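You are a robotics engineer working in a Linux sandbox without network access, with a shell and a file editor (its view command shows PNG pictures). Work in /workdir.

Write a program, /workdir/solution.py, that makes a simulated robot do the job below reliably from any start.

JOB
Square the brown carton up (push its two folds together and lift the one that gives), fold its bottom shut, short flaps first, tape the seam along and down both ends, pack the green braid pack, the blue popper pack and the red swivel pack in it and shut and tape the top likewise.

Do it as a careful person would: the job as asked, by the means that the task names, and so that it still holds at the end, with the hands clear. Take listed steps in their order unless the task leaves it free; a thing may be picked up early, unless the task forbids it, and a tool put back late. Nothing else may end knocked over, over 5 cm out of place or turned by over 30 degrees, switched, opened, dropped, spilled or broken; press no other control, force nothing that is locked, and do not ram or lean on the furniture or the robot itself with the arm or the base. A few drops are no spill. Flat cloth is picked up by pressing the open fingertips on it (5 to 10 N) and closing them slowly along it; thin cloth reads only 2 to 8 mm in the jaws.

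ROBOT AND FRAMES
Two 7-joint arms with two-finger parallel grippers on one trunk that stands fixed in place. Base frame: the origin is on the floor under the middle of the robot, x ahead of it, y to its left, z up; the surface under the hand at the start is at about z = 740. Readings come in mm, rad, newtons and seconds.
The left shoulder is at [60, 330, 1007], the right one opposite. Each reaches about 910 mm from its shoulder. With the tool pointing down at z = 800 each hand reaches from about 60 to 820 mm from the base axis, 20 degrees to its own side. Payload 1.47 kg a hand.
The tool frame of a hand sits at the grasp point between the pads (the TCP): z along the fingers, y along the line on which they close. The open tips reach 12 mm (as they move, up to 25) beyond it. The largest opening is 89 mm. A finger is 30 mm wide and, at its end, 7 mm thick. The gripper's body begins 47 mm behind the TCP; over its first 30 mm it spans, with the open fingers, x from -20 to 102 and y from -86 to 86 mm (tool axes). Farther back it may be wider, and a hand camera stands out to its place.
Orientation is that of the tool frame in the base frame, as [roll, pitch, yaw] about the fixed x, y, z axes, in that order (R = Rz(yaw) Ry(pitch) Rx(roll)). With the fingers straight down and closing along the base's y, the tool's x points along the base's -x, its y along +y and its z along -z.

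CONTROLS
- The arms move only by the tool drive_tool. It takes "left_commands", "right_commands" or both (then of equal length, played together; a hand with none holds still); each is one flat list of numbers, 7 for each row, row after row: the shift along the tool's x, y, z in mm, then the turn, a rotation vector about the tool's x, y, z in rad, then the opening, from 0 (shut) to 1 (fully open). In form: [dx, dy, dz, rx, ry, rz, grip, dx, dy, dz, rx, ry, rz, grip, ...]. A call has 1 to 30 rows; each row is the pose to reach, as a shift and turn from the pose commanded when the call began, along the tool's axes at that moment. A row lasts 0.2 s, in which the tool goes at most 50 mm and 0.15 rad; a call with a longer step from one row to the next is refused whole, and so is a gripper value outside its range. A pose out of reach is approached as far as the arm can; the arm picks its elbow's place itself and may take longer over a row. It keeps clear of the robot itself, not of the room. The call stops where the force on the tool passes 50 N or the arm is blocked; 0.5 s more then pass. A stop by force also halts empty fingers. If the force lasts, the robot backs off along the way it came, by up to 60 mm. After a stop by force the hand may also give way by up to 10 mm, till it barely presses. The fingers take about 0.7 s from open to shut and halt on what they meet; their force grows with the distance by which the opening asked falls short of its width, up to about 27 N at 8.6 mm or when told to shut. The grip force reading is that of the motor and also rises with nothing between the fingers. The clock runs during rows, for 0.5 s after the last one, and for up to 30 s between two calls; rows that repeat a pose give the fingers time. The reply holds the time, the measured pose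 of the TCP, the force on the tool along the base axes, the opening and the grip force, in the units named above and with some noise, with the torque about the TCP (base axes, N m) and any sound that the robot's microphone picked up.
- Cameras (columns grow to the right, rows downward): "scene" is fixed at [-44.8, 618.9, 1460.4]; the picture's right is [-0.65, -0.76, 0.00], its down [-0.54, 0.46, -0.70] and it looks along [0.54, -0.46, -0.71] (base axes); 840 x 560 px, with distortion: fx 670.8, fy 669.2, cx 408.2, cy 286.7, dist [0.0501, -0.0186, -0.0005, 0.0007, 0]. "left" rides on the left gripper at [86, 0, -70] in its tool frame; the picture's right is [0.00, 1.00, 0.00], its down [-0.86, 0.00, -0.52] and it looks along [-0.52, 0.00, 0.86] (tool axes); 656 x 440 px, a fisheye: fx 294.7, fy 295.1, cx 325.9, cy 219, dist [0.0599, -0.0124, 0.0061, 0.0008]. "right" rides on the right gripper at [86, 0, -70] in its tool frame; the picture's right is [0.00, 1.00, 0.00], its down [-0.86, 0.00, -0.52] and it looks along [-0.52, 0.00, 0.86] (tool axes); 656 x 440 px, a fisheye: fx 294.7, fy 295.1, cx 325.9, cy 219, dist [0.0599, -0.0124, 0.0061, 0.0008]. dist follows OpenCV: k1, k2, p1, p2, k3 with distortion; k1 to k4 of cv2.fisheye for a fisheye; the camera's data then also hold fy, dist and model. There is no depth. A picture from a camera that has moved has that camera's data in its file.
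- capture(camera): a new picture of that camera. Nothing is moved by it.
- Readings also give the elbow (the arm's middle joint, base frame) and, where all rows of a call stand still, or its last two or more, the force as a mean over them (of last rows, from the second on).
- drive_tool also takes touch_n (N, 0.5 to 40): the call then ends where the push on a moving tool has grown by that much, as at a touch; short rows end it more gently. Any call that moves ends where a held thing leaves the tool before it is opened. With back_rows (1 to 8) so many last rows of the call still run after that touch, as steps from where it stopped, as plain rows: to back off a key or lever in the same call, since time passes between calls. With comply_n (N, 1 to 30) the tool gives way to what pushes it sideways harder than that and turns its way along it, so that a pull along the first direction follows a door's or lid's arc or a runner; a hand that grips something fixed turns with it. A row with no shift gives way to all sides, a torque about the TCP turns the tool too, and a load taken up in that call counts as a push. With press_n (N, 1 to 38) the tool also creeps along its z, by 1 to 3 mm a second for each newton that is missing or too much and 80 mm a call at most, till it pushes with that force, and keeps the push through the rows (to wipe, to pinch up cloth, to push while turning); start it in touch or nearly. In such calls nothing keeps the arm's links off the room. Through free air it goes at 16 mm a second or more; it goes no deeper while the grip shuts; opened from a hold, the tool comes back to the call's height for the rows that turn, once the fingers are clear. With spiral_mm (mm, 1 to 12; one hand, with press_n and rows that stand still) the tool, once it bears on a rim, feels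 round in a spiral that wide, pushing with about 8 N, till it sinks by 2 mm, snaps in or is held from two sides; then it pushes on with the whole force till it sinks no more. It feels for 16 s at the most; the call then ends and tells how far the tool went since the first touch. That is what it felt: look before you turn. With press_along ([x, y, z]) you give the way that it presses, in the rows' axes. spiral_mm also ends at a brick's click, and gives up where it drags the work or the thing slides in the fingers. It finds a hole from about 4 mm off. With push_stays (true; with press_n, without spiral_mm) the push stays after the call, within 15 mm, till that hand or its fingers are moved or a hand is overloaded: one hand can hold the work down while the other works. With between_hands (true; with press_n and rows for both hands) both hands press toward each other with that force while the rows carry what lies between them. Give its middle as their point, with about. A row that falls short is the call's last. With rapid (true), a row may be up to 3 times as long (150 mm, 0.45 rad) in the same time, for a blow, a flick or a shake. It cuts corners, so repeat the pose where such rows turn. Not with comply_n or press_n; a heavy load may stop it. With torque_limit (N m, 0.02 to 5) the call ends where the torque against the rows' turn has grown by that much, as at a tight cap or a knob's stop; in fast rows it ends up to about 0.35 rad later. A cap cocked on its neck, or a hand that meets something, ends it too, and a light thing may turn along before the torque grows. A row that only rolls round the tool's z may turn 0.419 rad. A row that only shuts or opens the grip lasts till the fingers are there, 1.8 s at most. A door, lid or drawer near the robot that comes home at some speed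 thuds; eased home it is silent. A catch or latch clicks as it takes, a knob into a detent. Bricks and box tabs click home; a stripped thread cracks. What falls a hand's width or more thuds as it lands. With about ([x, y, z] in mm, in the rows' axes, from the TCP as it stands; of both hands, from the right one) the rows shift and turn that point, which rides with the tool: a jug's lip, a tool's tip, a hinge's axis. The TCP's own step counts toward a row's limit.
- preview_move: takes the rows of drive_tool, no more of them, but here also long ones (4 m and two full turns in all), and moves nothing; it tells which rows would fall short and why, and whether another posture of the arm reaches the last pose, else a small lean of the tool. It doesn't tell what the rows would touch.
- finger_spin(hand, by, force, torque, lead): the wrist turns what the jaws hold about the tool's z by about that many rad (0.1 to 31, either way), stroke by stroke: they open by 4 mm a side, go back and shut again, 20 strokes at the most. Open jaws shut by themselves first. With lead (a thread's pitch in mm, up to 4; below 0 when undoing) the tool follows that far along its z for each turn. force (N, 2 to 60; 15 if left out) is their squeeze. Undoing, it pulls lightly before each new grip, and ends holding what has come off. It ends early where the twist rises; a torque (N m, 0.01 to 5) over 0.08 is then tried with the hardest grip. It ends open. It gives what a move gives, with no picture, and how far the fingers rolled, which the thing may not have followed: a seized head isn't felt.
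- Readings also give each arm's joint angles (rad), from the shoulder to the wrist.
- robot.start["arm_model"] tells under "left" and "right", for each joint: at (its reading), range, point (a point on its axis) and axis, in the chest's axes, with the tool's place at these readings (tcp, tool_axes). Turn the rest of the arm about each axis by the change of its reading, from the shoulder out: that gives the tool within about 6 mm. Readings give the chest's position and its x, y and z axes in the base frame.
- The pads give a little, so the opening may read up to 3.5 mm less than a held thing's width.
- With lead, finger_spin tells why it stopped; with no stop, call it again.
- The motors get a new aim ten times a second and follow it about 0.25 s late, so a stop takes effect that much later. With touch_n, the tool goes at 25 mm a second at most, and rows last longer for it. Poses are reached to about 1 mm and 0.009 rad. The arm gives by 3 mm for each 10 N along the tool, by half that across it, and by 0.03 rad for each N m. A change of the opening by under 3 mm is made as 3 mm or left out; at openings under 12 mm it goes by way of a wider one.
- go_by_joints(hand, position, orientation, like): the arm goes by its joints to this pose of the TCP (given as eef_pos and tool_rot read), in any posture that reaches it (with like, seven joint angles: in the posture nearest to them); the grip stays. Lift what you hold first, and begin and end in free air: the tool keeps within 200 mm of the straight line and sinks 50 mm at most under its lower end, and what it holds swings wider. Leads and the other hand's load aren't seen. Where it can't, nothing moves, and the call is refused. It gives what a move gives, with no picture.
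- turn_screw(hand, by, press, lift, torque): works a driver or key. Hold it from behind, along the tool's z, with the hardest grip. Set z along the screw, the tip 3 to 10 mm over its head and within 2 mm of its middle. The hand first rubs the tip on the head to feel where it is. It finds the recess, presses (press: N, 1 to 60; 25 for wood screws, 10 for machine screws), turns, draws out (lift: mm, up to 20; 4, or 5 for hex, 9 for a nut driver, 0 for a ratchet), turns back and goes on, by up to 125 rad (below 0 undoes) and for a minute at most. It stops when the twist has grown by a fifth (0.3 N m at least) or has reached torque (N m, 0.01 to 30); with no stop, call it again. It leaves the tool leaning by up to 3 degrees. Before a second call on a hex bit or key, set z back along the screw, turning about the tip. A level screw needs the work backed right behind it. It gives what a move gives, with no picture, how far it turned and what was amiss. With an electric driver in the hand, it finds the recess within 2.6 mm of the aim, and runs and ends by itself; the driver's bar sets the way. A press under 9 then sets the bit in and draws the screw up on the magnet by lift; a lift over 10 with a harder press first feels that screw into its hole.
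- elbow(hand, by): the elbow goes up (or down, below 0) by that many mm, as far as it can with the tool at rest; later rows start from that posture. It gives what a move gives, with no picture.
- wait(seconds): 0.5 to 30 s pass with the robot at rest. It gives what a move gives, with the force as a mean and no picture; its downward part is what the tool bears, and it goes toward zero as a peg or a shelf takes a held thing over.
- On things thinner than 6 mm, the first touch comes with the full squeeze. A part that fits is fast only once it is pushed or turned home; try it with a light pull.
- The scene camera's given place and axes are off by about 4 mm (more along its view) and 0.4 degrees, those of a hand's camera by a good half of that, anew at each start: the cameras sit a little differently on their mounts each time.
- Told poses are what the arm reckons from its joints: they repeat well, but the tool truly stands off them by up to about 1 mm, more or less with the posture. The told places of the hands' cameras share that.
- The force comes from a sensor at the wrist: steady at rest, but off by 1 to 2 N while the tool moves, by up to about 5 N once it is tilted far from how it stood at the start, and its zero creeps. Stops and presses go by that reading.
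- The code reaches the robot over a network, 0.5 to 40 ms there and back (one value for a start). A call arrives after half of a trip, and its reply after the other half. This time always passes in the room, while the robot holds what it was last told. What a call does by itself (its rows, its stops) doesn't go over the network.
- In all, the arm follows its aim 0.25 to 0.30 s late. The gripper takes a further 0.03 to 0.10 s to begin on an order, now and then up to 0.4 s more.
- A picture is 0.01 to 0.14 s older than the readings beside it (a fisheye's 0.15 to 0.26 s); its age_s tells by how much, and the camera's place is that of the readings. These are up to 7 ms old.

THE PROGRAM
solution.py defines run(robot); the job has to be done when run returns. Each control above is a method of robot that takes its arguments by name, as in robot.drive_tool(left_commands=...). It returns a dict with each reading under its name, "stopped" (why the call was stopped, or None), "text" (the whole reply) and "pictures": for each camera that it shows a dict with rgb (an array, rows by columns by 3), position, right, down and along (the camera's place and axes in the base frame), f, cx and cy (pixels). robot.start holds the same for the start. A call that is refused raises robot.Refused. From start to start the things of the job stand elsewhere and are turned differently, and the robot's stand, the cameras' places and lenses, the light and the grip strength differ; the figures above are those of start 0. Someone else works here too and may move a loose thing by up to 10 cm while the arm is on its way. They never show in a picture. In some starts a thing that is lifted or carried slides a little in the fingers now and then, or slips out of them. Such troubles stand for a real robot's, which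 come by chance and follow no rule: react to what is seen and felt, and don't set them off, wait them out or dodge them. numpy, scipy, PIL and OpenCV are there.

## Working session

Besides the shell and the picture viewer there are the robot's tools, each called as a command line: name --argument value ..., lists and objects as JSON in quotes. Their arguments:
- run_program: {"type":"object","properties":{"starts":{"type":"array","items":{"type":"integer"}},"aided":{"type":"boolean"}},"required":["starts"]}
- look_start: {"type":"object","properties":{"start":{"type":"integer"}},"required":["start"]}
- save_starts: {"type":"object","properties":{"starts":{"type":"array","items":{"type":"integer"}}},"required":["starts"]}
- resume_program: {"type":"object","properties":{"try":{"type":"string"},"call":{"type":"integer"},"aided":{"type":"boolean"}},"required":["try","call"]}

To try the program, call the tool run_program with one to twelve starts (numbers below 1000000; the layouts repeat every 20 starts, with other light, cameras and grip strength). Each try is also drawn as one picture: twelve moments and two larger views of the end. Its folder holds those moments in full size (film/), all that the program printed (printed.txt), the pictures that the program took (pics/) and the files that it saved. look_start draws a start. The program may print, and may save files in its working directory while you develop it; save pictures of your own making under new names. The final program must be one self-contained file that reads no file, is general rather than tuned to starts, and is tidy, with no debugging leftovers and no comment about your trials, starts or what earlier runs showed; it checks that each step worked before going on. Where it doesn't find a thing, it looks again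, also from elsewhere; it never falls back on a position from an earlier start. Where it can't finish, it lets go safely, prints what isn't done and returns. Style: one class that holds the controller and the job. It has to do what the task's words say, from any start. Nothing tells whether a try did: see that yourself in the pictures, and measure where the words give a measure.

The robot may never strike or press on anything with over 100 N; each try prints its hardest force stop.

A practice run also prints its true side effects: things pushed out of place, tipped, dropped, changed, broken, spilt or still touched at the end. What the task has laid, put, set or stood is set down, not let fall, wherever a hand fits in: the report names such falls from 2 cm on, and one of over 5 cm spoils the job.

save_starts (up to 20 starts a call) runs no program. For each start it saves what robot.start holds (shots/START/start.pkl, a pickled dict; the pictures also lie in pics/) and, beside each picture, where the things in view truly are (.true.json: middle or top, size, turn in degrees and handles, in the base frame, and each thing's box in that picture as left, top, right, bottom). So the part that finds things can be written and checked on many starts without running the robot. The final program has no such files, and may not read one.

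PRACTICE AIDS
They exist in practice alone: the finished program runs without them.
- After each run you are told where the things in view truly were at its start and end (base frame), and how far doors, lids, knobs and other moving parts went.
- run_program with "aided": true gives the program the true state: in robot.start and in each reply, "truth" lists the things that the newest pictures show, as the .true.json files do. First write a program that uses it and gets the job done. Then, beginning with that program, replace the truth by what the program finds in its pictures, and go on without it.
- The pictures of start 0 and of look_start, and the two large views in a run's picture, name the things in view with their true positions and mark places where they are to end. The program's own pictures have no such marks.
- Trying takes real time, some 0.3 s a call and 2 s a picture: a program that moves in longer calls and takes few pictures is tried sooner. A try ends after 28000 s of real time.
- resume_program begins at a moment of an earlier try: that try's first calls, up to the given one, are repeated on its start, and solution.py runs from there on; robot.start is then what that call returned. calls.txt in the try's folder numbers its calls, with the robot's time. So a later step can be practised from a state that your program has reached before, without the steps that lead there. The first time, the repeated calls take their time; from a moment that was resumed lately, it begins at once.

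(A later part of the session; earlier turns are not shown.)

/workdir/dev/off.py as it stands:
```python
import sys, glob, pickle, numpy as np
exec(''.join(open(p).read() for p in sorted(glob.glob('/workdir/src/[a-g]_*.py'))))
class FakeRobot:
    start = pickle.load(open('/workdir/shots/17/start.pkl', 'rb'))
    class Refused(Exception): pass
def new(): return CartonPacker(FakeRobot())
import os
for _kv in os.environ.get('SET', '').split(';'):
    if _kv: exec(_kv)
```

```bash
cd /workdir/src; cat d_vision.py
```

```text
    # ------------------------------------------------------------------ pictures

    def picture(self, hand):
        return self.call('capture', camera=hand)['pictures'][hand]

    def look(self, hand, target):
        """A picture from a hand at rest, with its colours and the part that the robot hides in front of a target."""
        time.sleep(.4)
        view = dict(self.picture(hand), hand=hand, evidence={})
        view['told'] = pose(view['position'], np.transpose([view['right'], view['down'], view['along']]))
        view['camera'], view['rays'] = view['told'] @ self.mount[hand], self.rays(view)
        view['range'], half = norm(target - view['position']), self.state[hand + '_opening'] / 2
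        finger = ((9, 4, 17, 13), (0, 4, 14, 16), (0, 6, 0, 17), (0, 9, -18, 20), (0, 17, -42, 24))
        own = [[x, side * (half + out), z - (z > 0) * half ** 2 / 170, radius]
               for side in (-1, 1) for x, out, z, radius in finger]
        own += [[0, y, -75, 42] for y in (-50, -25, 0, 25, 50)]
        other = self.arm_balls(OTHER[hand])
        other = other[norm(other[:, :3] - view['position'], axis=1) < view['range']]
        view['clear'] = view['rays'][..., 2] > cos(61)
        for *centre, radius in carried(inv(view['camera']), np.vstack([carried(self.at(hand), np.array(own)), other])):
            view['clear'] &= view['rays'] @ centre < np.sqrt(max(np.dot(centre, centre) - radius ** 2, 0))
        light = np.log(cv2.GaussianBlur(view['rgb'].astype(np.float32), None, 1) + 6)
        view['tint'] = light - self.white.setdefault(hand, self.neutral(light))
        return view

    @staticmethod
    def neutral(light):
        """A camera's colour cast, from a wide view: its bright parts that are least brown are floor and walls."""
        light = light[::3, 110:-110:3].reshape(-1, 3)
        light = light[light.sum(1) > np.median(light.sum(1))]
        order = np.argsort(light @ [1, 0, -1])
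        return np.median(light[order[len(order) // 20:len(order) // 4]], 0)

    @staticmethod
    def bent(view, angle):
        """How far from its middle, in focal lengths, the fisheye shows what lies at an angle (rad) to its axis."""
        k, square = np.float32(view['dist']), angle * angle
        return angle * (1 + square * (k[0] + square * (k[1] + square * (k[2] + square * k[3]))))

    def rays(self, view):
        """Each pixel's line of sight, along the camera's axes."""
        rows, columns = np.indices(view['rgb'].shape[:2])
        u, v = (columns - view['cx']) / view['f'], (rows - view['cy']) / view['fy']
        radius, angles = np.hypot(u, v) + 1e-9, np.linspace(0, 1.5, 300)
        angle = np.interp(radius, self.bent(view, angles), angles)
        return np.dstack([u / radius * np.sin(angle), v / radius * np.sin(angle), np.cos(angle)]).astype(np.float32)

    def pixels(self, view, x, y, z):
        """The columns and rows of points given along the camera's axes."""
        radius = np.sqrt(x * x + y * y) + 1e-6
        scale = self.bent(view, np.minimum(np.arctan2(radius, z), 1.5)) / radius
        return view['cx'] + view['f'] * scale * x, view['cy'] + view['fy'] * scale * y

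    def sample(self, view, image, points):
        """An image's values at points of the room."""
        u, v = self.pixels(view, *place(inv(view['camera']), points).T[:, None].astype(np.float32))
        return cv2.remap(image.astype(np.float32), u, v, cv2.INTER_LINEAR)[0]

    def calibrate(self, views):
        """Corrects how the cameras sit on the hands, so that the lines of sight to spots seen twice meet."""
        sift, pairs = cv2.SIFT_create(1200, contrastThreshold=.015), []
        for view in views:
            grey = cv2.cvtColor(view['rgb'], cv2.COLOR_RGB2GRAY)
            spots, view['looks'] = sift.detectAndCompute(grey, view['clear'].astype(np.uint8))
            spots = np.float32([[spot.pt for spot in spots]]) - .25
            rays = cv2.remap(view['rays'], spots, None, cv2.INTER_LINEAR)[0].astype(float)
            view['spots'] = rays / norm(rays, axis=1, keepdims=True)
        for a, b in itertools.combinations(views, 2):
            matches = cv2.BFMatcher().knnMatch(a['looks'], b['looks'], 2)
            alike = [(best.queryIdx, best.trainIdx) for best, second in matches if best.distance < .8 * second.distance]
            if len(alike) > 15 and norm(a['position'] - b['position']) > 60:
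                pairs.append((a, b, a['spots'][np.transpose(alike)[0]], b['spots'][np.transpose(alike)[1]]))

        def misses(errors):
            self.mount = dict(zip(HANDS, small_poses(errors.reshape(2, 6) * MOUNT_ERROR)))
            for view in views:
                view['camera'] = view['told'] @ self.mount[view['hand']]
            angles = []
            for a, b, A, B in pairs:
                A = A @ a['camera'][:3, :3].T
                B = B @ b['camera'][:3, :3].T
                base = unit((b['camera'] - a['camera'])[:3, 3])
                angles.append(np.cross(A, B) @ base / np.sqrt(2.001 - (A @ base) ** 2 - (B @ base) ** 2))
            return np.concatenate(angles)
        errors = np.zeros(12)
        for scale in (.006, .0015) if pairs else ():
            fair = np.abs(misses(errors)) < 5 * scale
            errors = least_squares(lambda e: np.append(misses(e)[fair] / scale, e), errors, loss='cauchy').x
            misses(errors)

    # ------------------------------------------------------------------ shapes in pictures

    @staticmethod
    def edge_maps(view):
        """For eight directions, how clearly an edge of brightness or colour runs through each pixel."""
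        red, green, blue = np.moveaxis(np.log(view['rgb'].astype(np.float32) + 15), 2, 0)
        image = cv2.GaussianBlur(np.dstack([(red + green + blue) / 3, red - blue, 2 * (red - green)]), None, .7)
        slopes, maps = [cv2.Sobel(image, -1, 1 - k, k) for k in (0, 1)], []
        rows, columns = np.mgrid[-7:8, -7:8]
        for angle in np.arange(8) * 22.5:
            c, s = float(cos(angle)), float(sin(angle))
            streak = np.exp(-((c * columns + s * rows) / 5) ** 2 - ((c * rows - s * columns) / .7) ** 2)
            maps.append(norm(cv2.filter2D(c * slopes[1] - s * slopes[0], -1, streak / streak.sum()), axis=2))
        maps = np.dstack(maps)
        return maps / (maps + np.float32(KNEE * np.median(maps[view['clear']])))

    @staticmethod
    def coloured(view, colour):
        weights, least, worth = COLOURS[colour]
        return cv2.morphologyEx(np.float32(worth * (view['tint'] @ weights > least)), cv2.MORPH_CLOSE, np.ones((7, 7)))

    def evidence(self, view, colour, blur):
        """The edge maps less their surroundings and, as a ninth map, the colour; all widened by a blur in mm."""
        if 'edges' not in view:
            view['edges'] = self.edge_maps(view)
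        if view['evidence'].get(blur, [None])[0] != colour:
            sigma = max(.5, blur * view['f'] / view['range'])
            edges = cv2.GaussianBlur(view['edges'], None, sigma) - cv2.GaussianBlur(view['edges'], None, 4 + 2 * sigma)
            maps = np.dstack([edges, cv2.GaussianBlur(self.coloured(view, colour), None, sigma) - .7])
            maps = np.float16(maps * view['clear'][..., None])
            view['evidence'][blur] = colour, np.pad(maps, ((1, 1), (1, 1), (0, 0)))
        return view['evidence'][blur][1]

    @staticmethod
    def in_sight(points, faces, camera):
        """Which points no face hides."""
        normals = np.cross(faces[:, 1], faces[:, 2])
        into = inv(np.stack([faces[:, 1], faces[:, 2], normals / norm(normals, axis=1, keepdims=True)], 2))
        near = np.einsum('fij,fj->fi', into, camera - faces[:, 0])
        far = np.einsum('fij,pfj->pfi', into, points[:, None] - faces[:, 0])
        behind = far[..., 2] * np.sign(near[:, 2]) < -1.5
        share = near[:, 2] / np.where(behind, near[:, 2] - far[..., 2], 1)
        through = near[:, :2] + (far[..., :2] - near[:, :2]) * share[..., None]
        return ~(behind & (np.abs(through - .5) < .501).all(2)).any(1)

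    def marks(self, view, shape, T, spacing):
        """Points on the visible edges and faces of a shape: their places, directions (none on faces) and weights."""
        edges = np.array(shape.edges, float)
        faces = np.array(shape.faces, float)
        camera = place(inv(T), view['camera'][:3, 3])
        lengths = norm(edges[:, 1] - edges[:, 0], axis=1)
        counts = np.ceil(lengths / spacing).astype(int)
        owner = np.repeat(np.arange(len(edges)), counts)
        share = np.concatenate([(np.arange(n) + .5) / n for n in counts])
        runs = (edges[:, 1] - edges[:, 0])[owner]
        points = edges[owner, 0] + share[:, None] * runs
        seen = self.in_sight(points, faces, camera)
        points, runs, owner = points[seen], runs[seen] / lengths[owner[seen], None], owner[seen]
        sights = np.float32((points - camera) / norm(points - camera, axis=1, keepdims=True))
        across = np.float32(np.cross(runs, sights) + 1e-9)
        weights = (lengths / counts)[owner] * norm(across, axis=1)
        across, scale = across / norm(across, axis=1, keepdims=True), float(norm(camera))
        apart = (1 - sights @ sights.T) * float(scale / spacing) ** 2 + (across @ sights.T * scale / 4) ** 2
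        apart += 4 - 4 * (across @ across.T) ** 2
        crowd = np.exp(-np.minimum(apart, 20)) @ np.float32(weights) / (2.5 * spacing)
        weights /= np.maximum(crowd, 1)     # edges in one line count once
        shares = (.06, .35, .65, .94)
        patches = np.array(list(itertools.product([1], shares, shares))) @ faces
        normals = np.cross(faces[:, 1], faces[:, 2])[:, None]
        areas = np.abs(((patches - camera) * normals).sum(2)) / norm(patches - camera, axis=2)
        seen = self.in_sight(np.vstack(patches), faces, camera)
        patches, areas = np.vstack(patches)[seen], (areas.ravel() * lengths.sum() / areas.sum() / 5)[seen]
        return np.vstack([points, patches]), np.vstack([runs, 0 * patches]), np.append(weights, areas)

    def match(self, view, colour, marks, poses, blur):
        """For each pose and mark, how well the picture bears it out."""
        points, runs, weights = marks
        poses = (inv(view['camera']) @ poses)[:, :3].astype(np.float32)
        local = poses[..., :3] @ points.T.astype(np.float32) + poses[..., 3:]
        u, v = self.pixels(view, *local.transpose(1, 0, 2))
        ahead = self.pixels(view, *(local + poses[..., :3] @ runs.T.astype(np.float32)).transpose(1, 0, 2))
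        layer = np.where(runs.any(1), np.rint(np.arctan2(ahead[1] - v, ahead[0] - u) * (8 / np.pi)).astype(int) % 8, 8)
        maps = self.evidence(view, colour, blur)
        rows, columns = np.clip(v + 1.5, 0, len(maps) - 1), np.clip(u + 1.5, 0, maps.shape[1] - 1)
        return maps[rows.astype(int), columns.astype(int), layer] * weights

    def score(self, views, shape, T, blur=1.5):
        """How well the pictures bear out a shape at a pose."""
        return sum(self.match(view, shape.colour, self.marks(view, shape, T, 6), T[None], blur).sum() for view in views)

    def support(self, views, shape, T):
        """The score per length of the edges that the pictures could show."""
        shown = .25 * sum(norm(np.subtract(*edge)) for edge in shape.edges)
        for view in views:
            points, runs, weights = self.marks(view, shape, T, 6)
            shown += self.sample(view, view['clear'], place(T, points)) @ (weights * runs.any(1))
        return self.score(views, shape, T, 1) / shown

    def fit(self, views, shape, start, spread):
        """The pose of a shape that suits the pictures best, within a spread (three shifts, three turns) of a start."""
        size = np.ptp(np.reshape(shape.edges, (-1, 3)), axis=0).max()
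        chance, spread, per_mm = np.random.default_rng(0), np.array(spread, float), np.repeat([.8, 100 / size], 3)
        blurs = [blur for blur in (10, 6, 3) if blur < spread.max() / 8] + [1.5, 1.5, 1.5]
        count = int(np.clip(3 * np.prod(np.maximum(spread / per_mm / blurs[0], 1)), 600, 40000))
        tries, best = chance.uniform(-1, 1, (count, 6)) * spread, start
        for stage, blur in enumerate(blurs):
            poses, scores = start @ small_poses(tries), 0
            for view in views:
                marks = self.marks(view, shape, best, size / (9 if len(tries) > 2000 else 25))
                scores = scores + np.concatenate([self.match(view, shape.colour, marks, poses[k:k + 1000], blur).sum(1)
                                                  for k in range(0, len(poses), 1000)])
            order = np.argsort(-scores)
            if stage == len(blurs) - 1:
                return start @ small_poses(tries[order[:20]].mean(0))[0]
            cells = np.rint(tries[order] / per_mm / blur / 2)
            distinct = order[np.sort(np.unique(cells, return_index=True, axis=0)[1])]
            kept = tries[distinct[:60 >> stage if stage < len(blurs) - 2 else 1]]
            best, jitter = poses[order[0]], chance.normal(0, 1, (600, 6)) * np.minimum(spread, blur * per_mm)
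            tries = np.vstack([kept, np.resize(kept, (600, 6)) + jitter])

    # ------------------------------------------------------------------ finding

    def seek(self, views, name, guesses, reach, turn):
        """Searches round some guesses (a shape and a pose each). Gives the number and pose of the best."""
        fits = [(k, self.fit(views, shape, T, (span, span, 0, 0, 0, angle)))
                for k, (shape, T) in enumerate(guesses) for span, angle in ((12, 4), (reach, turn))]
        best, T = max(fits, key=lambda fit: self.score(views, guesses[fit[0]][0], fit[1]))
        shape = guesses[best][0]
        if self.support(views, shape, T) < LEAST_SUPPORT * COLOURS[shape.colour][2]:
            raise RuntimeError(f'the {name} is not found')
        return best, T

    def survey(self):
        """Looks over the table from above, at each attempt from elsewhere, and finds the things on it."""
        views, first = [], self.spot is None
        for hand, y in (('right', -150), ('left', 300)):
            side, aside = SIDE[hand], 60 * (self.attempt % 3)
            sights = [([390, y + 140 * side, 1230], [500, y - 140 * side, TABLE], Z),
                      ([470, y + 90 * side, 1260], [480, y + 60 * side, TABLE], rot(Z, 70 * side)[:, 0])] * first
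            sights += [([360 + aside, y + 60 * side, 1250], [560, y + 60 * side, TABLE], X),
                       ([480, y + aside * side, 1300], [500, y, TABLE], X)]
            self.nudge(hand, max(1120 - self.at(hand)[2, 3], 0) * Z, loose=True)
            self.grip[hand] = 1
            for camera, target, up in sights:
                self.travel(hand, [viewing(camera, target, up)])
                views.append(self.look(hand, np.array(target)))
        if first:
            self.calibrate(views)
            self.find_things(views[2:4] + views[6:])
        else:
            self.find_again(views)

    def find_things(self, views):
        """Finds all things for the first time and picks a spot for the work."""
        flat = carton_shape(90, FLAT, self.flaps)
        self.box = self.seek(views, 'carton', [(flat, flat_pose(510, 150, 0))], 220, 45)[1]
        self.gun = self.seek(views[2:], 'tape gun', [(gun_shape(), flat_pose(540, 500, 0, GUN_LEVEL))], 250, 60)[1]
        for colour, size in PACKS.items():
            guess = block(size, colour), flat_pose(500, -200, 0, BOARD)
            self.packs[colour] = self.seek(views[:2], colour + ' pack', [guess], 250, 90)[1]
        under = flat_pose(*np.mean([T[:2, 3] for T in self.packs.values()], 0), 0)
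        self.board = self.seek(views[:2], 'board', [(block(BOARD_SIZE, 'white'), under)], 70, 90)[1]
        rim, (x, y) = Shape([[-300 * Y, 300 * Y]], [[-300 * Y, 30 * X, 600 * Y]], 'brown'), self.box[:2, 3]
        edge = self.fit(views, rim, flat_pose(x - 200, 100, 0), (120, 0, 0, 0, 0, 2))[0, 3]
        beside_board = outline(self.board, BOARD_SIZE)[:, 1].max() + 168
        self.spot = np.array([max(edge + 122, min(x - 10, 450)), min(max(100, beside_board), y + 20)])
        self.back = (x + 150, y)

    def find_again(self, views):
        """Finds the things after a failure, when they may have been pushed or have fallen."""
        states = self.likely_states()
        guesses = [(carton_shape(*state, self.flaps), self.box) for state in states]
        best, self.box = self.seek(views, 'carton', guesses, 220, 45)
        self.roll, self.wall = states[best]
        guesses = [(gun_shape(flipped), flat_pose(self.back[0] - 50, self.back[1] + 270, yaw, GUN_LEVEL))
                   for flipped in (False, True) for yaw in range(0, 360, 90)]
        best, self.gun = self.seek(views[2:], 'tape gun', guesses, 320, 45)
        self.flipped = best > 3
        for colour in self.packs:
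            with suppress(RuntimeError):
                self.seek_pack(views[:2], colour, 300)

    def likely_states(self):
        """The rolls and wall angles that a failed step may have left the carton with."""
        if self.roll == 90 and not self.flaps[-1].any():
            return [(90, wall) for wall in (FLAT, 15, 30, 45, 60, 75, 90, 105)] + [(180, 90)]
        return [((self.roll + turn) % 360, 90) for turn in ((0, -90, 90) if len(self.packs) == len(PACKS) else (0,))]

    def find_box(self, hands=HANDS):
        """Like the other finders, gives how far the thing was from where it was thought to be."""
        known = self.box
        self.seek_box(hands)
        return moved(known, self.box)

    def seek_box(self, hands):
        views = [self.look(hand, np.append(self.box[:2, 3], (TABLE + 2 * self.carton_top()) / 3)) for hand in hands]
        self.box = self.seek(views, 'carton', [(carton_shape(self.roll, self.wall, self.flaps), self.box)], 110, 25)[1]
        return views

    def watch(self, hands=HANDS, measure=None, places=None):
        """Looks at the carton from over its ends or from given places, and may measure it. Gives the pictures."""
        middle = np.append(self.box[:2, 3], self.carton_top())
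        for hand in hands:
            side, self.grip[hand] = SIDE[hand], 1
            turn = rot(Z, side * max(side * heading(self.box), -5))
            offset = places[hand] if places else turn @ [-30 - 50 * (self.attempt % 2), 220 * side, 270]
            sight = viewing(middle + offset, middle - 110 * Z, Z)
            if steps_between(self.aimed[hand], sight, 25, 6) > 1:
                self.travel(hand, [sight])
        views = self.seek_box(hands)
        if measure:
            measure(views)
            self.box = self.fit(views, carton_shape(self.roll, self.wall, self.flaps), self.box, (8, 8, 0, 0, 0, 2))
        return views

    def measure_wall(self, views):
        guesses = [(wall, self.box @ pose(85 * (cos(wall) - cos(self.wall)) * Y))
                   for wall in np.arange(max(self.wall - 20, FLAT), self.wall + 20)]
        scores = [self.score(views, carton_shape(90, wall, self.flaps), T) for wall, T in guesses]
        self.wall, self.box = guesses[np.argmax(scores)]

    def measure_flaps(self, views, which):
        """Angles near the expected one count double, as a flap's rim at another may line up with some edge."""
        flaps = self.flaps[self.upper_end()]
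        for k in which:
            angles, scores = np.arange(0, 91 if k < 2 else 67, 3), []
            weights = 1 + (np.abs(angles - flaps[k]) < 12)
            for angle in angles:
                flaps[k] = angle
                scores.append(self.score(views, carton_shape(self.roll, 90, self.flaps), self.box, 2))
            flaps[k] = angles[np.argmax((scores - np.median(scores)) * weights)]

    def tape_contrast(self, view, y, z=0):
        """How much more orange than the card both sides of the seam are, at a place on the lid or an end wall."""
        points = [[x * side, y + step * (z == 0), z + step * (z < 0)]
                  for xs in ((5, 11), (42, 50)) for side in (-1, 1) for x in xs for step in range(-6, 7, 2)]
        tints = self.sample(view, view['tint'] @ [1, 0, -1], place(self.lid(), points)).reshape(2, 2, -1)
        return np.median(tints[0], 1).min() - np.median(tints[1])

    def find_gun(self):
        known = self.gun
        views = [self.look('left', known[:3, 3])]
        self.gun = self.seek(views, 'tape gun', [(gun_shape(self.flipped), known)], 110, 40)[1]
        return moved(known, self.gun)

    def check_gun(self):
        """Measures how the gun sits in the fingers."""
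        known = self.at('left') @ inv(self.gun_grasp)
        views = [self.look('left', place(known, [36, 11, 24]))]
        fits = [self.fit(views, gun_shape(), known, spread) for spread in ((10, 1, 8, 0, 8, 0), (20, 1, 35, 0, 22, 0))]
        gun = max(fits, key=lambda T: self.score(views, gun_shape(), T))
        if self.support(views, gun_shape(), gun) < LEAST_SUPPORT:
            raise RuntimeError('the tape gun is not seen in the fingers')
        self.gun_grasp = inv(gun) @ self.at('left')
        self.taken_from['left'] = self.gun @ self.gun_grasp

    def on_board(self, T, inset):
        return (np.abs(place(inv(self.board), T[:3, 3])) < np.divide(BOARD_SIZE, 2) - inset)[:2].all()

    def seek_pack(self, views, colour, reach):
        """A pack that was lifted may have fallen on another side, so that its sizes come in another order."""
        known, sizes = self.packs[colour], [PACKS[colour]]
        if colour == self.lifted:
            sizes = [size for size in itertools.permutations(PACKS[colour]) if size[0] > size[1]]
        for level in (BOARD, TABLE):
            guesses = [(block(size, colour), flat_pose(*known[:2, 3], heading(known), level)) for size in sizes]
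            best, T = self.seek(views, colour + ' pack', guesses, reach, 90)
            if self.on_board(T, -5):
                break
        self.packs[colour], self.size[colour] = T, sizes[best]

    def find_pack(self, colour):
        """Finds a pack, and the board and the other packs if they are in sight."""
        known = self.packs[colour]
        views = [self.look('right', known[:3, 3])]
        with suppress(RuntimeError):
            self.board = self.seek(views, 'board', [(block(BOARD_SIZE, 'white'), self.board)], 110, 30)[1]
        self.seek_pack(views, colour, 110)
        for other in [other for other in self.packs if other != colour]:
            with suppress(RuntimeError):
                self.seek_pack(views, other, 110)
        return moved(known, self.packs[colour])
```

```bash
cd /workdir/dev; ls; cat vis.py; echo ------; cat tails.py; echo -----; cat vw.py | head -60
```

```text
b1.py
b2.py
base.py
crop.py
e1.py
e10.py
e11.py
e12.py
e13.py
e14.py
e15.py
e16.py
e17.py
e18.py
e19.py
e2.py
e20.py
e21.py
e22.py
e23.py
e24.py
e25.py
e26.py
e27.py
e28.py
e29.py
e3.py
e30.py
e31.py
e32.py
e33.py
e34.py
e4.py
e5.py
e6.py
e7.py
e8.py
e9.py
ed.py
ends.py
ev.py
ev2.py
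ev3.py
ev4.py
ev5.py
ev6.py
exp.py
f1.py
f2.py
g1.py
g2.py
g3.py
g4.py
g5.py
g6.py
gun.py
k1.py
k2.py
k3.py
k4.py
kin.py
lay.py
lg
mk.sh
off.py
r3.py
r4.py
reg.py
reg2.py
s1.py
sheet.py
sheet2.py
sm
t1.py
t10.py
t11.py
t12.py
t13.py
t14.py
t15.py
t2.py
t3.py
t4.py
t43.py
t5.py
t52.py
t6.py
t7.py
t8.py
t9.py
tails.py
tools.py
vis.py
vw.py
wrap.py
x1.py
x2.py
x3.py
x4.py
from off import *
import vw, cv2, os
time.sleep = lambda s: None
def groups(run):
    """consecutive pictures of one look"""
    ds = [vw.loadp(f) for f in sorted(glob.glob(vw.rundir(run) + '/p*.pkl'))]; out = []
    for d in ds:
        d['tag'] = d['name'].split('_', 2)[2]
        if out and out[-1][-1]['n'] + 1 == d['n'] and out[-1][-1]['tag'] == d['tag'] and len(out[-1]) == 1 and d['hand'] != out[-1][-1]['hand']: out[-1].append(d)
        else: out.append([d])
    return out
def packer(g):
    p = new(); p.state = g[-1]['state']; p.__dict__.update(pickle.loads(pickle.dumps(g[0]['me'])))
    pics = {d['hand']: d['pic'] for d in g}; p.picture = lambda hand: pics[hand]
    return p
def truths(g): return {t['name']: t for d in g for t in d['truth'] or []}
def true_box(g, roll, wall, flaps):
    t = truths(g); flaps = {e: f.copy() for e, f in flaps.items()}
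    for n in ('left wall', 'right wall'):
        if 'brown carton ' + n in t: wall = t['brown carton ' + n]['now']
    for end, e in ((-1, 'bottom'), (1, 'top')):
        for k, s in enumerate(('right', 'left', 'back', 'front')):
            if f'brown carton {s} {e} flap' in t: flaps[end][k] = t[f'brown carton {s} {e} flap']['now']
    if 'brown carton' in t: c = t['brown carton']; F = np.array(c['centre']); R = rot(Z, wrap(c['yaw'] + 90, 180)) @ rot(Y, roll)
    elif 'brown carton inside' in t: c = t['brown carton inside']; R = rot(Z, wrap(c['yaw'] + 90, 180)) @ rot(Y, roll); F = c['top'] - R @ [-86.7, 0, -44.3]
    else: return None, wall, flaps
    m = F + R @ [-1.7 - 85 * sin(wall), -85 * cos(wall), 0]
    return flat_pose(*m[:2], wrap(c['yaw'] + 90, 180)), wall, flaps
def draw(p, view, shape, T, col=(0, 255, 0), im=None, s=1, sp=5):
    if im is None:
        im = view['rgb'][..., ::-1].copy(); im[~view['clear']] = im[~view['clear']] // 2 + np.uint8([60, 0, 0])
        im = cv2.resize(im, None, fx=s, fy=s, interpolation=cv2.INTER_CUBIC)
    P, runs, w = p.marks(view, shape, T, sp); u, v = p.pixels(view, *place(inv(view['camera']) @ T, P).T)
    for a, b in zip(u, v): cv2.circle(im, (int(round((a + .5) * s - .5)), int(round((b + .5) * s - .5))), 1 if s > 1 else 0, col, -1)
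    return im
def mount_of(run):
    f = vw.rundir(run) + '/mount.pkl'
    if not os.path.exists(f):
        views = []
        for g in groups(run):
            p = packer(g)
            for d in g:
                if len(views) < 2 or d['n'] % 2: v = p.look(d['hand'], np.array([450, 100, 800.])); del v['edges'], v['tint']; views.append(v)
        p.calibrate(views[:18]); pickle.dump(p.mount, open(f, 'wb'))
    return pickle.load(open(f, 'rb'))
def mstr(m): return ' | '.join(str(np.append(m[h][:3, 3], np.degrees(Rotation.from_matrix(m[h][:3, :3]).as_rotvec())).round(2).tolist()) for h in HANDS)
_packer = packer; _white = {}
def white_of(folder):
    if folder not in _white:
        ds = [vw.loadp(sorted(glob.glob(f'{folder}/p*_{h}_*.pkl'))[0]) for h in HANDS]
        _white[folder] = {d['hand']: CartonPacker.neutral(np.log(cv2.GaussianBlur(d['pic']['rgb'].astype(np.float32), None, 1) + 6)) for d in ds}
    return _white[folder]
def packer(g):
    p = _packer(g)
    if not p.white: p.white = dict(white_of(os.path.dirname(g[0]['file'])))
    return p
------
"""Tape contrast down the end walls in the program's own pictures of a run (no pkl needed)."""
from off import *
import json, re, cv2, os
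time.sleep = lambda s: None
def items_of(d):
    pics = sorted((int(os.path.basename(p).split('_')[0]), os.path.basename(p).split('_')[1][:-4], p) for p in glob.glob(d + '/pics/*.png') if 'scene' not in p)
    pics = [p for p in pics if p[0] > 0]; seq, items, i = '', [], 0
    while i < len(pics):
        if i + 1 < len(pics) and pics[i][1] == 'left' and pics[i + 1][1] == 'right' and pics[i + 1][0] - pics[i][0] <= 2:
            seq += 'P'; items.append((pics[i][2], pics[i + 1][2])); i += 2
        else: seq += pics[i][1][0]; items.append((pics[i][2],)); i += 1
    return seq, items
def view_of(p, f, target):
    hand = 'left' if 'left' in os.path.basename(f) else 'right'
    c = json.load(open(f[:-4] + '.json')); c = {k: np.array(v) if isinstance(v, list) else v for k, v in c.items()}; c['rgb'] = cv2.imread(f)[..., ::-1].copy()
    R = np.transpose([c['right'], c['down'], c['along']]) @ np.array([[0, 1, 0], [-.857, 0, -.516], [-.516, 0, .857]])
    p.at = lambda h: touching(c['position'], R, (86, 0, -70)); p.picture = lambda h: c; p.arm_balls = lambda h: NOTHING
    p.state[hand + '_opening'] = 89
    return p.look(hand, np.array(target, float))
def fitted(p, pair, roll):
    top = 928.3 if roll else 844.6; c = json.load(open(pair[1][:-4] + '.json')); P, A = np.array(c['position']), np.array(c['along']); m = P + A * (top - 110 - P[2]) / A[2]
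    p.roll, p.wall = roll, 90; p.flaps = {-1: np.full(4, 90.), 1: np.full(4, 0. if roll else 90.)}; p.box = flat_pose(*m[:2], -30)
    views = [view_of(p, f, [*m[:2], 810]) for f in pair]
    p.box = p.seek(views, 'carton', [(carton_shape(roll, 90, p.flaps), p.box)], 110, 25)[1]
    return views
if __name__ == '__main__':
  for s in sys.argv[2:]:
    d = f'/workdir/runs/{sys.argv[1]}_start{s}'; seq, items = items_of(d); p = new(); p.state = dict(p.state)
    p.calibrate([view_of(p, it[0], [500, 100, 740]) for it in items[:8]])
    tapes = [m.end() - 1 for m in re.finditer('rl{2,}P', seq)]
    for roll, pair in ((180, items[tapes[1]]), (0, items[seq.rindex('P')])):
        views = fitted(p, pair, roll)
        print(s, 'top' if not roll else 'bot', *[v['hand'][0] + ' ' + ' '.join('%4.2f' % p.tape_contrast(v, SIDE[v['hand']] * HALF_LENGTH, z) for z in (-10, -15, -20, -30, -40, -50, -60, -70)) for v in views], sep=' | ', flush=True)
-----
import sys, glob, pickle, cv2, numpy as np
def rundir(r):
    r = str(r)
    if r == '-': return sorted(glob.glob('/workdir/runs/*'))[-1]
    a, _, s = r.partition('s')
    return glob.glob(f'/workdir/runs/{int(a):03d}_start{s or "*"}')[0]
def loadp(f):
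    d = pickle.load(open(f, 'rb')); d['pic']['rgb'] = cv2.imdecode(d['pic']['rgb'], 1); r = f.split('/')[-2]; d['name'] = r[1:3] + 's' + r.split('start')[1] + ' ' + f.split('/')[-1][1:-4]; d['file'] = f
    return d
def get(r, k): return loadp(glob.glob(rundir(r) + f'/p{int(k):03d}_*.pkl')[0])
def tile(ims, cols=2, out='/workdir/tmp/a.png', width=1400):
    w = min(max(i.shape[1] for i in ims), width // cols)
    ims = [cv2.resize(i, (w, i.shape[0] * w // i.shape[1]), interpolation=cv2.INTER_AREA) for i in ims]
    h = max(i.shape[0] for i in ims)
    W = np.zeros((h * ((len(ims) + cols - 1) // cols), w * cols, 3), np.uint8)
    for k, i in enumerate(ims): W[k // cols * h:k // cols * h + i.shape[0], k % cols * w:k % cols * w + w] = i
    cv2.imwrite(out, W)
def label(im, s):
    cv2.putText(im, s, (4, 22), 0, .8, (0, 255, 255), 2); return im
if __name__ == '__main__':
    cols = int(sys.argv[1]); ims = []; r = '-'
    for a in sys.argv[2:]:
        if ':' in a: r, a = a.split(':')
        d = get(r, a); ims.append(label(d['pic']['rgb'][..., ::-1].copy(), d['name']))
    tile(ims, cols)
```

```bash
cd /workdir/src; cat a_head.py; cat z_dev.py
```

```text
"""Squares a flat carton, shuts and tapes its bottom, packs three packs in it, shuts and tapes its top.

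Lengths are in mm and angles in degrees; poses are 4 x 4 matrices in the base frame.
"""
import itertools
import time
from collections import namedtuple
from contextlib import suppress

import cv2
import numpy as np
from scipy.optimize import least_squares
from scipy.spatial.transform import Rotation

X, Y, Z = np.eye(3)
HANDS = ('left', 'right')
SIDE = {'left': 1, 'right': -1}
OTHER = {'left': 'right', 'right': 'left'}
TABLE, LEFT_SHOULDER = 740., np.array([60., 330.])
KNEE = 3.                   # an edge this many times as steep as a picture's grain counts half
LEAST_SUPPORT = .05         # of a shape, to count as seen
LEAST_CONTRAST = .13        # of tape against card
MOUNT_ERROR = np.array([2.5, 2.5, 5, .3, .3, .3])      # how far a hand's camera may be off, in shifts and turns
inv = np.linalg.inv
norm = np.linalg.norm


def sin(angle):
    return np.sin(np.radians(angle))


def cos(angle):
    return np.cos(np.radians(angle))


def unit(v):
    return np.asarray(v, float) / norm(v)


def wrap(angle, period=360):
    return (angle + period / 2) % period - period / 2


def rot(axis, angle):
    return Rotation.from_rotvec(unit(axis) * np.radians(angle)).as_matrix()


def aim(z, x):
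    """The orientation with this z axis and its x axis nearest to x."""
    z = unit(z)
    x = unit(x - z * np.dot(x, z))
    return np.column_stack([x, np.cross(z, x), z])


def pose(p, R=np.eye(3)):
    T = np.eye(4)
    T[:3, :3], T[:3, 3] = R, p
    return T


def small_poses(rows):
    """Poses from rows of three shifts and three turns."""
    rows = np.reshape(rows, (-1, 6))
    poses = np.tile(np.eye(4), (len(rows), 1, 1))
    poses[:, :3, :3], poses[:, :3, 3] = Rotation.from_rotvec(np.radians(rows[:, 3:])).as_matrix(), rows[:, :3]
    return poses


def flat_pose(x, y, yaw, z=TABLE):
    return pose([x, y, z], rot(Z, yaw))


def heading(T):
    return np.degrees(np.arctan2(T[1, 0], T[0, 0]))


def shift(v, T):
    return pose(v) @ T


def place(T, points):
    return np.asarray(points, float) @ T[:3, :3].T + T[:3, 3]


def touching(point, R, spot=(0, 0, 25)):
    """The pose that puts a spot of the tool (the tip of the shut fingers) on a point."""
    return pose(point - R @ spot, R)


def viewing(camera, target, up):
    """The pose in which the hand's camera looks from one point at another."""
    R = aim(np.subtract(target, camera), up) @ aim([-.516, 0, .857], X).T
    return touching(camera, R, (86, 0, -70))


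def blend(A, B, t):
    turn = Rotation.from_matrix(A[:3, :3].T @ B[:3, :3]).as_rotvec()
    return pose(A[:3, 3] + t * (B[:3, 3] - A[:3, 3]), A[:3, :3] @ Rotation.from_rotvec(t * turn).as_matrix())


def steps_between(A, B, step, turn):
    angle = np.degrees(Rotation.from_matrix(A[:3, :3].T @ B[:3, :3]).magnitude())
    return max(1, int(np.ceil(max(norm(B[:3, 3] - A[:3, 3]) / step, angle / turn) - 1e-6)))


def refine(way, step, turn):
    """The same way through poses that lie at most a step and a turn apart."""
    poses = [way[0]]
    for A, B in zip(way, way[1:]):
        n = steps_between(A, B, step, turn)
        poses += [blend(A, B, k / n) for k in range(1, n + 1)]
    return poses


def moved(A, B, period=180):
    """One measure of shift and turn on the table."""
    return norm((A - B)[:2, 3]) + 2 * abs(wrap(heading(A) - heading(B), period))


def slanted(angle):
    """Fingers that point down and, by an angle, ahead; the camera is on their upper side."""
    return aim([sin(angle), 0, -cos(angle)], [cos(angle), 0, sin(angle)])


def outline(T, size):
    """Points round the foot of a block."""
    corners = np.array([[1, 1, 0], [-1, 1, 0], [-1, -1, 0], [1, -1, 0]]) * size / 2
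    return place(T, np.linspace(corners, np.roll(corners, 1, 0), 60).reshape(-1, 3))


def carried(T, balls):
    return np.hstack([place(T, balls[:, :3]), balls[:, 3:]])


def gap(balls, others):
    """The least distance from each set of balls to other balls."""
    apart = norm(balls[:, :, None, :3] - others[..., :3], axis=3)
    return (apart - balls[:, :, None, 3] - others[..., 3]).min((1, 2), initial=999)


UPRIGHT = slanted(0)
NOTHING = np.zeros((0, 4))

# Balls (x, y, z, radius) that fill the gripper, in the tool frame.
GRIPPER_BALLS = np.array([[0., 0, -247, 50], [0, 0, -185, 42], [0, 0, -120, 48], [0, 28, -70, 32], [0, -28, -70, 32],
                          [90, 0, -82, 20], [-42, 0, -99, 22]])

# The mast between the arms, with its head.
MAST_BALLS = np.array([[-100., 0, z, 35] for z in range(800, 1500, 70)] + [[-80, 0, 1540, 60], [-10, 0, 1530, 60]])

# The flat carton: its two folds, from the middle of its lower long wall, and the angle of its end walls.
LEFT_FOLD, RIGHT_FOLD, FLAT = 120., -289., 2.
# The squared carton, from its middle: x across the seam, y along it, z toward the top.
HALF_LENGTH, HALF_HEIGHT, LONG_FLAP = 123.3, 52.3, 86.
SHORT_HINGE, LONG_HINGE = np.array([0, 120., 46.5]), np.array([86., 0, 50.5])
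MIDDLE_HEIGHT = {0: 52.3, 90: 88., 180: 136., 270: 88.}     # over the table, by its roll about the seam's axis
TAPING_YAW = -30.
# Two sets of places, from the middle of the lid, where the cameras face the end walls of the carton as it is taped.
END_VIEWS = ({'left': (100, 300, 190), 'right': (0, -300, 190)}, {'left': (0, 330, 160), 'right': (-60, -250, 230)})

# The tape gun as it lies: x from the handle to the head, z up from its middle plane.
GUN_LEVEL, HANDLE_WIDTH = TABLE + 29, 24.
ROLLER, ROLLER_RADIUS = np.array([142., -50, 0]), 12.5
GUN_GRASP, STEEP_GRASP = pose([-52, -17, 3], slanted(42)), pose([-62, -17, 6], slanted(12))
GUN_BALLS = np.array([[142., -50, 0, 26], [100, -30, 0, 30], [36, 35, 0, 38], [36, -13, 0, 38], [60, 11, 0, 38],
                      [12, 11, 0, 38], [-50, -17, 0, 20], [-95, -17, 0, 20], [-138, -17, 0, 20]])

BOARD, BOARD_SIZE = TABLE + 14, (170, 280, 14)
PACKS = {'green': (85, 52, 30), 'blue': (135, 42, 32), 'red': (72, 48, 26)}
FINGER_ROOM, FLOOR = 21., 7.6
# A pack's berth: the hand's turn, lean and place in the carton, and how far the pack's middle is ahead of the fingers.
Berth = namedtuple('Berth', 'turn lean x y ahead')
BERTHS = {'green': Berth(90, 0, 0, -54, -20), 'blue': Berth(0, 0, -24, 13, 22), 'red': Berth(-90, 15, 0, 53, -22)}


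# A colour: weights of the logarithms of red, green and blue, their least sum, and how telling the colour is.
COLOURS = {'brown': ((1, 0, -1), .25, 1), 'white': ((-1, 0, 1), -.3, 1), 'green': ((-.6, 1, -.4), .2, 2),
           'blue': ((-.6, -.4, 1), .3, 2), 'red': ((1, -1, 0), .6, 2)}
# Edges (two ends each) and faces (a corner and two sides each) of a colour.
Shape = namedtuple('Shape', 'edges faces colour')


def block(size, colour, at=(0, 0, 0)):
    """A block that stands on a point."""
    sides, corner = np.diag(size), np.subtract(at, [size[0] / 2, size[1] / 2, 0])
    edges, faces = [], []
    for k in range(3):
        a, b, c = np.roll(sides, k, 0)
        edges += [[corner + i * b + j * c, corner + a + i * b + j * c] for i in (0, 1) for j in (0, 1)]
        faces += [[corner + i * a, b, c] for i in (0, 1)]
    return Shape(edges, faces, colour)


def circle(x, y, z, radius, count=24):
    points = [[x + radius * cos(a), y + radius * sin(a), z] for a in np.linspace(0, 360, count + 1)]
    return list(zip(points, points[1:]))


def gun_shape(flipped=False):
    """The tape gun with its roll on top or, flipped about its handle, with its side plate on top."""
    if flipped:
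        edges, faces, colour = block((90, 23, 20), 'red', (-108, -17, -18))
        edges = [edge for edge in edges if edge[0][0] < -100]       # the handle's front end lies under the plate
        plate = [[x, y, 27] for x, y in ((-41, -2), (-41, -59), (67, -59), (147, 16), (140, 22), (100, 10))]
        rings = [edge for radius in (54.5, 37)
                 for edge in circle(36, -45, 22, radius) if edge[0][1] + edge[1][1] < -125]
        return Shape(edges + rings + list(zip(plate, plate[1:] + plate[:1])),
                     faces + [[[19, -77, 22], 34 * X, 17 * Y]], colour)
    edges, faces, colour = block((128, 23, 20), 'red', (-89, -17, -8))
    rings = circle(36, 11, 24, 54.5) + circle(36, 11, 24, 37) + circle(36, 11, 30, 14, 12) + circle(142, -50, 25, 12, 8)
    return Shape(edges + rings, faces + [[[9, -16, 24], 54 * X, 54 * Y]], colour)


def carton_shape(roll, wall, flaps):
    """The carton over the point of the table under its middle, by the angles of its walls and flaps."""
    across, along = 3.5 + 85 * sin(wall), np.array([0, 121.5 + 2 * sin(wall), 0])
    front = np.array([across, 85 * cos(wall), 0])
    walls = ((-front - along, front - along), (front + along, along - front),
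             (along - front, -front - along), (front - along, front + along))
    edges, faces = [], []
    for k, (a, b) in enumerate(walls):
        run, height = unit(b - a), (SHORT_HINGE if k < 2 else LONG_HINGE)[2] * Z
        edges.append([a - 47 * Z, a + 47 * Z])
        faces.append([a - height, b - a, 2 * height])
        for end, angles in flaps.items():
            hinge = end * (height + 1.5 * sin(angles[k]) * Z)
            c, d = a + hinge + 3 * run, b + hinge - 3 * run
            flap = (85.5 + 2 * sin(angles[k])) * (end * Z * cos(angles[k]) + np.cross(Z, run) * sin(angles[k]))
            edges += [[c, d], [c, c + flap], [d, d + flap]] + [[c + flap, d + flap]] * int(angles[k] < 85)
            faces.append([c, d - c, flap])
    R, middle = rot(Y, roll), (across if roll % 180 else MIDDLE_HEIGHT[roll]) * Z
    return Shape(np.array(edges) @ R.T + middle, np.array(faces) @ R.T + [middle, 0 * Z, 0 * Z], 'brown')


import pickle, time, traceback, base64
LOG = open('log.txt', 'w')
def log(*a): print(*a, file=LOG, flush=True)
KEEP = 'grip load back spot box board roll wall flaps gun gun_grasp gun_home flipped last_strip packs size lifted taken_from aimed arm_model chest mount white'.split()
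NAMES = {'green': 'green braid pack', 'blue': 'blue popper pack', 'red': 'red swivel pack'}

class Dev(CartonPacker):
    def __init__(self, robot):
        self.saved = pickle.loads(base64.b64decode(RESUME)) if RESUME else None
        if self.saved: robot.start['arm_model'] = self.saved['arm_model']; robot.start.setdefault('chest position', self.saved['chest'])
        super().__init__(robot)
        self.n = 0; self.nfail = 0; self.truth = {}; self.fresh = {}; self.npic = 0; self.step = ''
        if self.saved: self.__dict__.update(self.saved); self.white = self.white or {h: np.array(w) for h, w in WHITE.items()}
        for t in robot.start.get('truth') or []: self.truth[t['name']] = t
        if AGAIN > 1 and self.gun_home is None: self.gun_home = self.gun

    def who(self):
        st = [f for f in traceback.extract_stack()[:-2] if f.name not in ('call', 'drive', 'nudge', 'run', '<lambda>', '<module>', 'work', 'move', 'who', 'persist', 'logged', 'press', '<listcomp>', '_run_code')]
        return '/'.join(f'{f.name[:12]}' for f in st[-2:]) + f':{st[-1].lineno}'

    def call(self, control, **a):
        t0 = time.time()
        try: r = super().call(control, **a)
        except self.robot.Refused as e:
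            log('   REFUSED', control, str(e)[:150]); raise
        self.n += 1
        for t in r.get('truth') or []: self.truth[t['name']] = self.fresh[t['name']] = t
        if control != 'capture' and (control != 'go_by_joints' or r['stopped']):
            L = self.state
            extra = ' | '.join(l for l in r['text'].split('\n') if not l.startswith(('left_', 'right_', 'chest', 'time', 'left joints', 'right joints', 'stops so far')))
            extra = __import__("re").sub("hardest press of base, trunk or arm so far: (\\d+) N", r"h\1", extra)
            extra = extra.replace("the force on the tool changed by as much as was asked; the commanded pose now lies on the row's line, as far along as the tool got", 'touch')
            hands = [h for h in HANDS if h + '_commands' in a or a.get('hand') == h or control == 'wait' or (L[h + '_ft_force'][2] > 5)]
            log(f'{self.n} {L["time"]:.0f}s', control[:2], self.who(), *['%s%s f%s o%.0f' % (h[0].upper(), np.round(L[h + '_eef_pos']).astype(int).tolist(), np.round(L[h + '_ft_force'], 1).tolist(), L[h + '_opening']) for h in hands], self.angles(), extra[:170])
        return r

    def angles(self):
        t = self.truth
        if 'brown carton' not in t: return ''
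        g = lambda n: '%.0f' % abs(t['brown carton ' + n]['now']) if 'brown carton ' + n in t else '?'
        c = t['brown carton']; e = 'top' if self.roll == 0 else 'bottom'
        s = 'w%s %s %s %d/%d' % (g('left wall'), ','.join(g(f'{s} {e} flap') for s in ('right', 'left', 'back', 'front')), np.array(c['centre']).astype(int).tolist(), c['yaw'] + 90, c['tilt'])
        if s == getattr(self, 'lasts', ''): return ''
        self.lasts = s
        return '<' + s + '>'

    def travel(self, hand, way, obstacles=NOTHING):
        super().travel(hand, way, obstacles)
        c = self.follow(hand, self.joints(hand)[None], way, np.vstack([self.arm_balls(OTHER[hand]), obstacles]))[0][0]
        if c > 2: log('   COST %.1f' % c, hand, np.degrees(self.joints(hand)).round().astype(int).tolist())

    def route(self, hand, target, around, attempt):
        t0 = time.process_time(); r = super().route(hand, target, around, attempt)
        log('   route' if r else '   NOROUTE', hand, attempt, len(r), np.degrees(self.joints(hand)).round().astype(int).tolist(), np.degrees(target).round().astype(int).tolist(), '%.1fs' % (time.process_time() - t0))
        return r

    def swing(self, hand, route):
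        ok = super().swing(hand, route)
        if not ok: log('   SWINGFAIL', hand, np.degrees(self.joints(hand)).round().astype(int).tolist())
        return ok

    def in_reach(self, hand, way):
        rows = [v for T in way for v in self.row(hand, T)]
        t = self.robot.preview_move(**{hand + '_commands': rows})['text']; self.n += 1
        if 'fall short' in t and 'joint 7' not in t: log('   preview', t[:120])
        return 'fall short' not in t

    def picture(self, hand):
        r = self.call('capture', camera=hand); p = r['pictures'][hand]
        self.npic += 1
        d = dict(p); d['rgb'] = cv2.imencode('.png', p['rgb'])[1]
        tag = [f.name for f in traceback.extract_stack() if f.name.startswith(('find_', 'check_', 'watch', 'survey'))]
        pickle.dump(dict(pic=d, hand=hand, n=self.n, truth=r.get('truth'), state={k: v for k, v in self.state.items() if k not in ('pictures', 'truth', 'text')}, step=self.step, who=[f.name for f in traceback.extract_stack()][-6:], me={k: getattr(self, k) for k in KEEP}), open(f'p{self.npic:03d}_{hand}_{tag[0] if tag else ""}.pkl', 'wb'))
        return p

    def work(self):
        for k, (name, step) in enumerate(self.steps()):
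            if self.saved and k < self.saved['k']: continue
            if k > LAST: break
            self.step = name
            pickle.dump(dict({a: getattr(self, a) for a in KEEP}, k=k, n=self.n, truth=self.truth), open(f's{k:02d}.state', 'wb'))
            log('==', k, name, 'call', self.n)
            if AGAIN and self.saved and k == self.saved['k']:
                def step(real=step):
                    if not self.attempt: raise RuntimeError('resumed')
                    real()
            if self.persist(lambda: self.logged(step)):
                self.let_go(); print('GAVE UP', name); return
        else: print('done')

    def logged(self, step, *a):
        try: return step(*a)
        except (RuntimeError, self.robot.Refused) as e:
            log('FAILED', self.step, e); print('FAILED', self.step, 'call', self.n, str(e)[:90]); self.nfail += 1
            if self.nfail > FAILS: raise SystemExit
            raise

    def survey(self): self.logged(super().survey)

    def let_go(self): self.logged(super().let_go)

    def look(self, hand, target):
        if getattr(self, 'looked', 0) != self.n: self.fresh = {}
        v = super().look(hand, target); self.looked = self.n
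        return v

    def calibrate(self, views):
        super().calibrate(views)
        log('   mount', *[np.append(m[:3, 3], np.degrees(Rotation.from_matrix(m[:3, :3]).as_rotvec())).round(2).tolist() for m in self.mount.values()])

    def off(self, name, T, TT):
        if TT is None: return ''
        e = inv(TT) @ T; a = wrap(heading(e), 180); bad = norm(e[:3, 3]) > 5 or abs(a) > 2.5
        return ('VISBAD ' if bad else '') + 'err %.1f %.1f %.1f %.1f' % (*e[:3, 3], a)

    def true_pose(self, name, z):
        t = self.fresh.get(name)
        return t and flat_pose(*t['centre'][:2], t['yaw'], t['centre'][2] - z)

    def true_box(self):
        t = self.fresh; wall = self.wall
        for n in ('left wall', 'right wall'):
            if 'brown carton ' + n in t: wall = t['brown carton ' + n]['now']
        c = t.get('brown carton') or t.get('brown carton inside')
        if not c: return None
        yaw = wrap(c['yaw'] + 90, 180); R = rot(Z, yaw) @ rot(Y, self.roll)
        F = np.array(c['centre']) if 'brown carton' in t else c['top'] - R @ [-86.7, 0, -44.3]
        return flat_pose(*(F + R @ [-1.7 - 85 * sin(wall), -85 * cos(wall), 0])[:2], yaw)

    def seek(self, views, name, guesses, reach, turn):
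        try: k, T = super().seek(views, name, guesses, reach, turn)
        except RuntimeError as e: log('   not found', name); raise
        c = name.split()[0]
        TT = self.true_pose(NAMES[c], PACKS[c][2] / 2) if c in NAMES else self.true_pose('red tape gun', 0) if c == 'tape' else self.true_pose('order board', 7) if c == 'board' else self.true_box()
        log('   seek', name, k, T[:3, 3].round().astype(int).tolist(), '%.0f sup %.3f' % (heading(T), self.support(views, guesses[k][0], T)), self.off(name, T, TT))
        return k, T

    def log_box(self, what, views):
        e = self.upper_end()
        log('  ', what, self.box[:2, 3].round().astype(int).tolist(), '%.1f' % heading(self.box), 'w%.0f' % self.wall, self.flaps[e].astype(int).tolist() if e else '', 'sup %.3f' % self.support(views, carton_shape(self.roll, self.wall, self.flaps), self.box), self.off('box', self.box, self.true_box()), self.angles())

    def seek_box(self, hands):
        old = self.box; views = super().seek_box(hands)
        if moved(old, self.box) > 10: log('   MOVED box', (inv(old) @ self.box)[:2, 3].round(), round(heading(self.box) - heading(old)))
        if not any(f.name == 'watch' for f in traceback.extract_stack()): self.log_box('box', views)
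        return views

    def watch(self, *a, **k):
        views = super().watch(*a, **k); self.log_box('watch', views); return views

    def find_things(self, views):
        for t in self.truth.values(): self.fresh.setdefault(t['name'], t)
        super().find_things(views); log('   spot', self.spot.round(), 'back', np.round(self.back))

    def find_again(self, views):
        super().find_again(views); log('   sizes', self.size)

    def in_carton(self, colour):
        r = super().in_carton(colour); t = self.fresh.get(NAMES[colour])
        log('   in carton', colour, r, t and (place(inv(self.box), t['centre']).round().tolist(), round(wrap(t['yaw'] - heading(self.box), 180)), t.get('tilt'))); return r

    def tape_contrast(self, view, y, z=0):
        c = super().tape_contrast(view, y, z); self.cs = getattr(self, 'cs', []) + [round(float(c), 2)]; return c

    def is_tacked(self):
        self.cs = []; r = super().is_tacked(); log('   tape', self.cs, r); return r

    def is_taped(self):
        self.cs = []; r = super().is_taped(); log('   tape', self.cs, r); return r

    def find_gun(self):
        d = super().find_gun()
        if d > 8: log('   MOVED gun %.0f' % d); print('moved gun %.0f' % d)
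        return d

    def find_pack(self, colour):
        d = super().find_pack(colour); log('   room %.0f' % self.room_beside(colour, self.packs), 'carton %.0f' % self.carton_gap(carried(self.on_pack(colour), GRIPPER_BALLS)[None])[0])
        if d > 8: log('   MOVED', colour, round(d)); print('moved', colour, round(d))
        return d

    def check_gun(self):
        super().check_gun(); G = self.at('left') @ inv(self.gun_grasp); D = GUN_GRASP @ inv(self.gun_grasp); s = ''
        g = self.fresh.get('red tape gun')
        if g and g.get('handles'):
            c, h = place(inv(G), g['centre']), place(inv(G), g['handles'][0]); a = np.degrees(np.arctan2(h[2] - c[2], c[0] - h[0]))
            s = 'err %s pitch %.1f roller z %.1f' % (c.round(1).tolist(), a, c[2] - 142 * sin(a))
        log('   gun in hand', D[:3, 3].round(1).tolist(), '%.1f' % np.degrees(np.arcsin(-D[2, 0])), s)

    def entry(self, colour):
        t = self.fresh.get(NAMES[colour])
        if t and self.load['right'] is not None and self.looked == self.n and getattr(self, 'said', 0) != self.n:
            self.said = self.n; log('   pack in hand', place(self.in_hand(colour) @ inv(self.at('right')), t['centre']).round(1).tolist(), 'tilt', t.get('tilt'))
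        return super().entry(colour)


def run(robot):
    try: Dev(robot).work()
    except SystemExit: print('STOPPED')
```

```bash
cd /workdir/runs; ls | tail -80 | tr '\n' ' '; echo; ls 061_start52 | head -30; ls 060_start52; ls 060_start52/pics | head -20; df -h /workdir | tail -1
```

```text
035_start3 036_start14 036_start3 037_start14 037_start3 038_start14 039_start14 040_start0 040_start10 040_start11 040_start12 041_start0 041_start12 041_start14 041_start15 041_start18 041_start7 042_start14 043_start14 044_start14 045_start14 046_start14 047_start15 048_start15 049_start0 049_start13 049_start14 049_start16 049_start19 049_start9 050_start20 050_start21 050_start22 050_start23 050_start24 050_start25 050_start26 050_start27 050_start28 050_start30 050_start31 050_start32 051_start21 052_start23 052_start27 052_start29 052_start31 052_start33 052_start34 052_start35 052_start36 052_start37 052_start38 053_start35 054_start35 055_start23 056_start39 056_start40 056_start41 056_start42 056_start43 056_start44 056_start45 056_start46 056_start47 056_start48 057_start39 058_start39 059_start39 060_start49 060_start50 060_start51 060_start52 060_start53 060_start54 060_start55 060_start56 060_start57 060_start58 061_start52 
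calls.txt
film
film.png
log.txt
p001_right_survey.pkl
p002_right_survey.pkl
p003_right_survey.pkl
p004_right_survey.pkl
p005_left_survey.pkl
p006_left_survey.pkl
p007_left_survey.pkl
p008_left_survey.pkl
p009_left_find_box.pkl
p010_right_find_box.pkl
p011_left_watch.pkl
p012_right_watch.pkl
p013_left_find_box.pkl
p014_right_find_box.pkl
p015_left_watch.pkl
p016_right_watch.pkl
p017_left_find_box.pkl
p018_right_find_box.pkl
p019_left_watch.pkl
p020_right_watch.pkl
p021_left_find_box.pkl
p022_right_find_box.pkl
p023_left_find_box.pkl
p024_right_find_box.pkl
p025_left_watch.pkl
p026_right_watch.pkl
calls.txt
film
film.png
pics
printed.txt
solution.py
000_left.json
000_left.png
000_right.json
000_right.png
000_scene.json
000_scene.png
004_right.json
004_right.png
008_right.json
008_right.png
015_right.json
015_right.png
019_right.json
019_right.png
024_left.json
024_left.png
027_left.json
027_left.png
031_left.json
031_left.png
/dev/vda        252G  7.0G   75G   9% /
```

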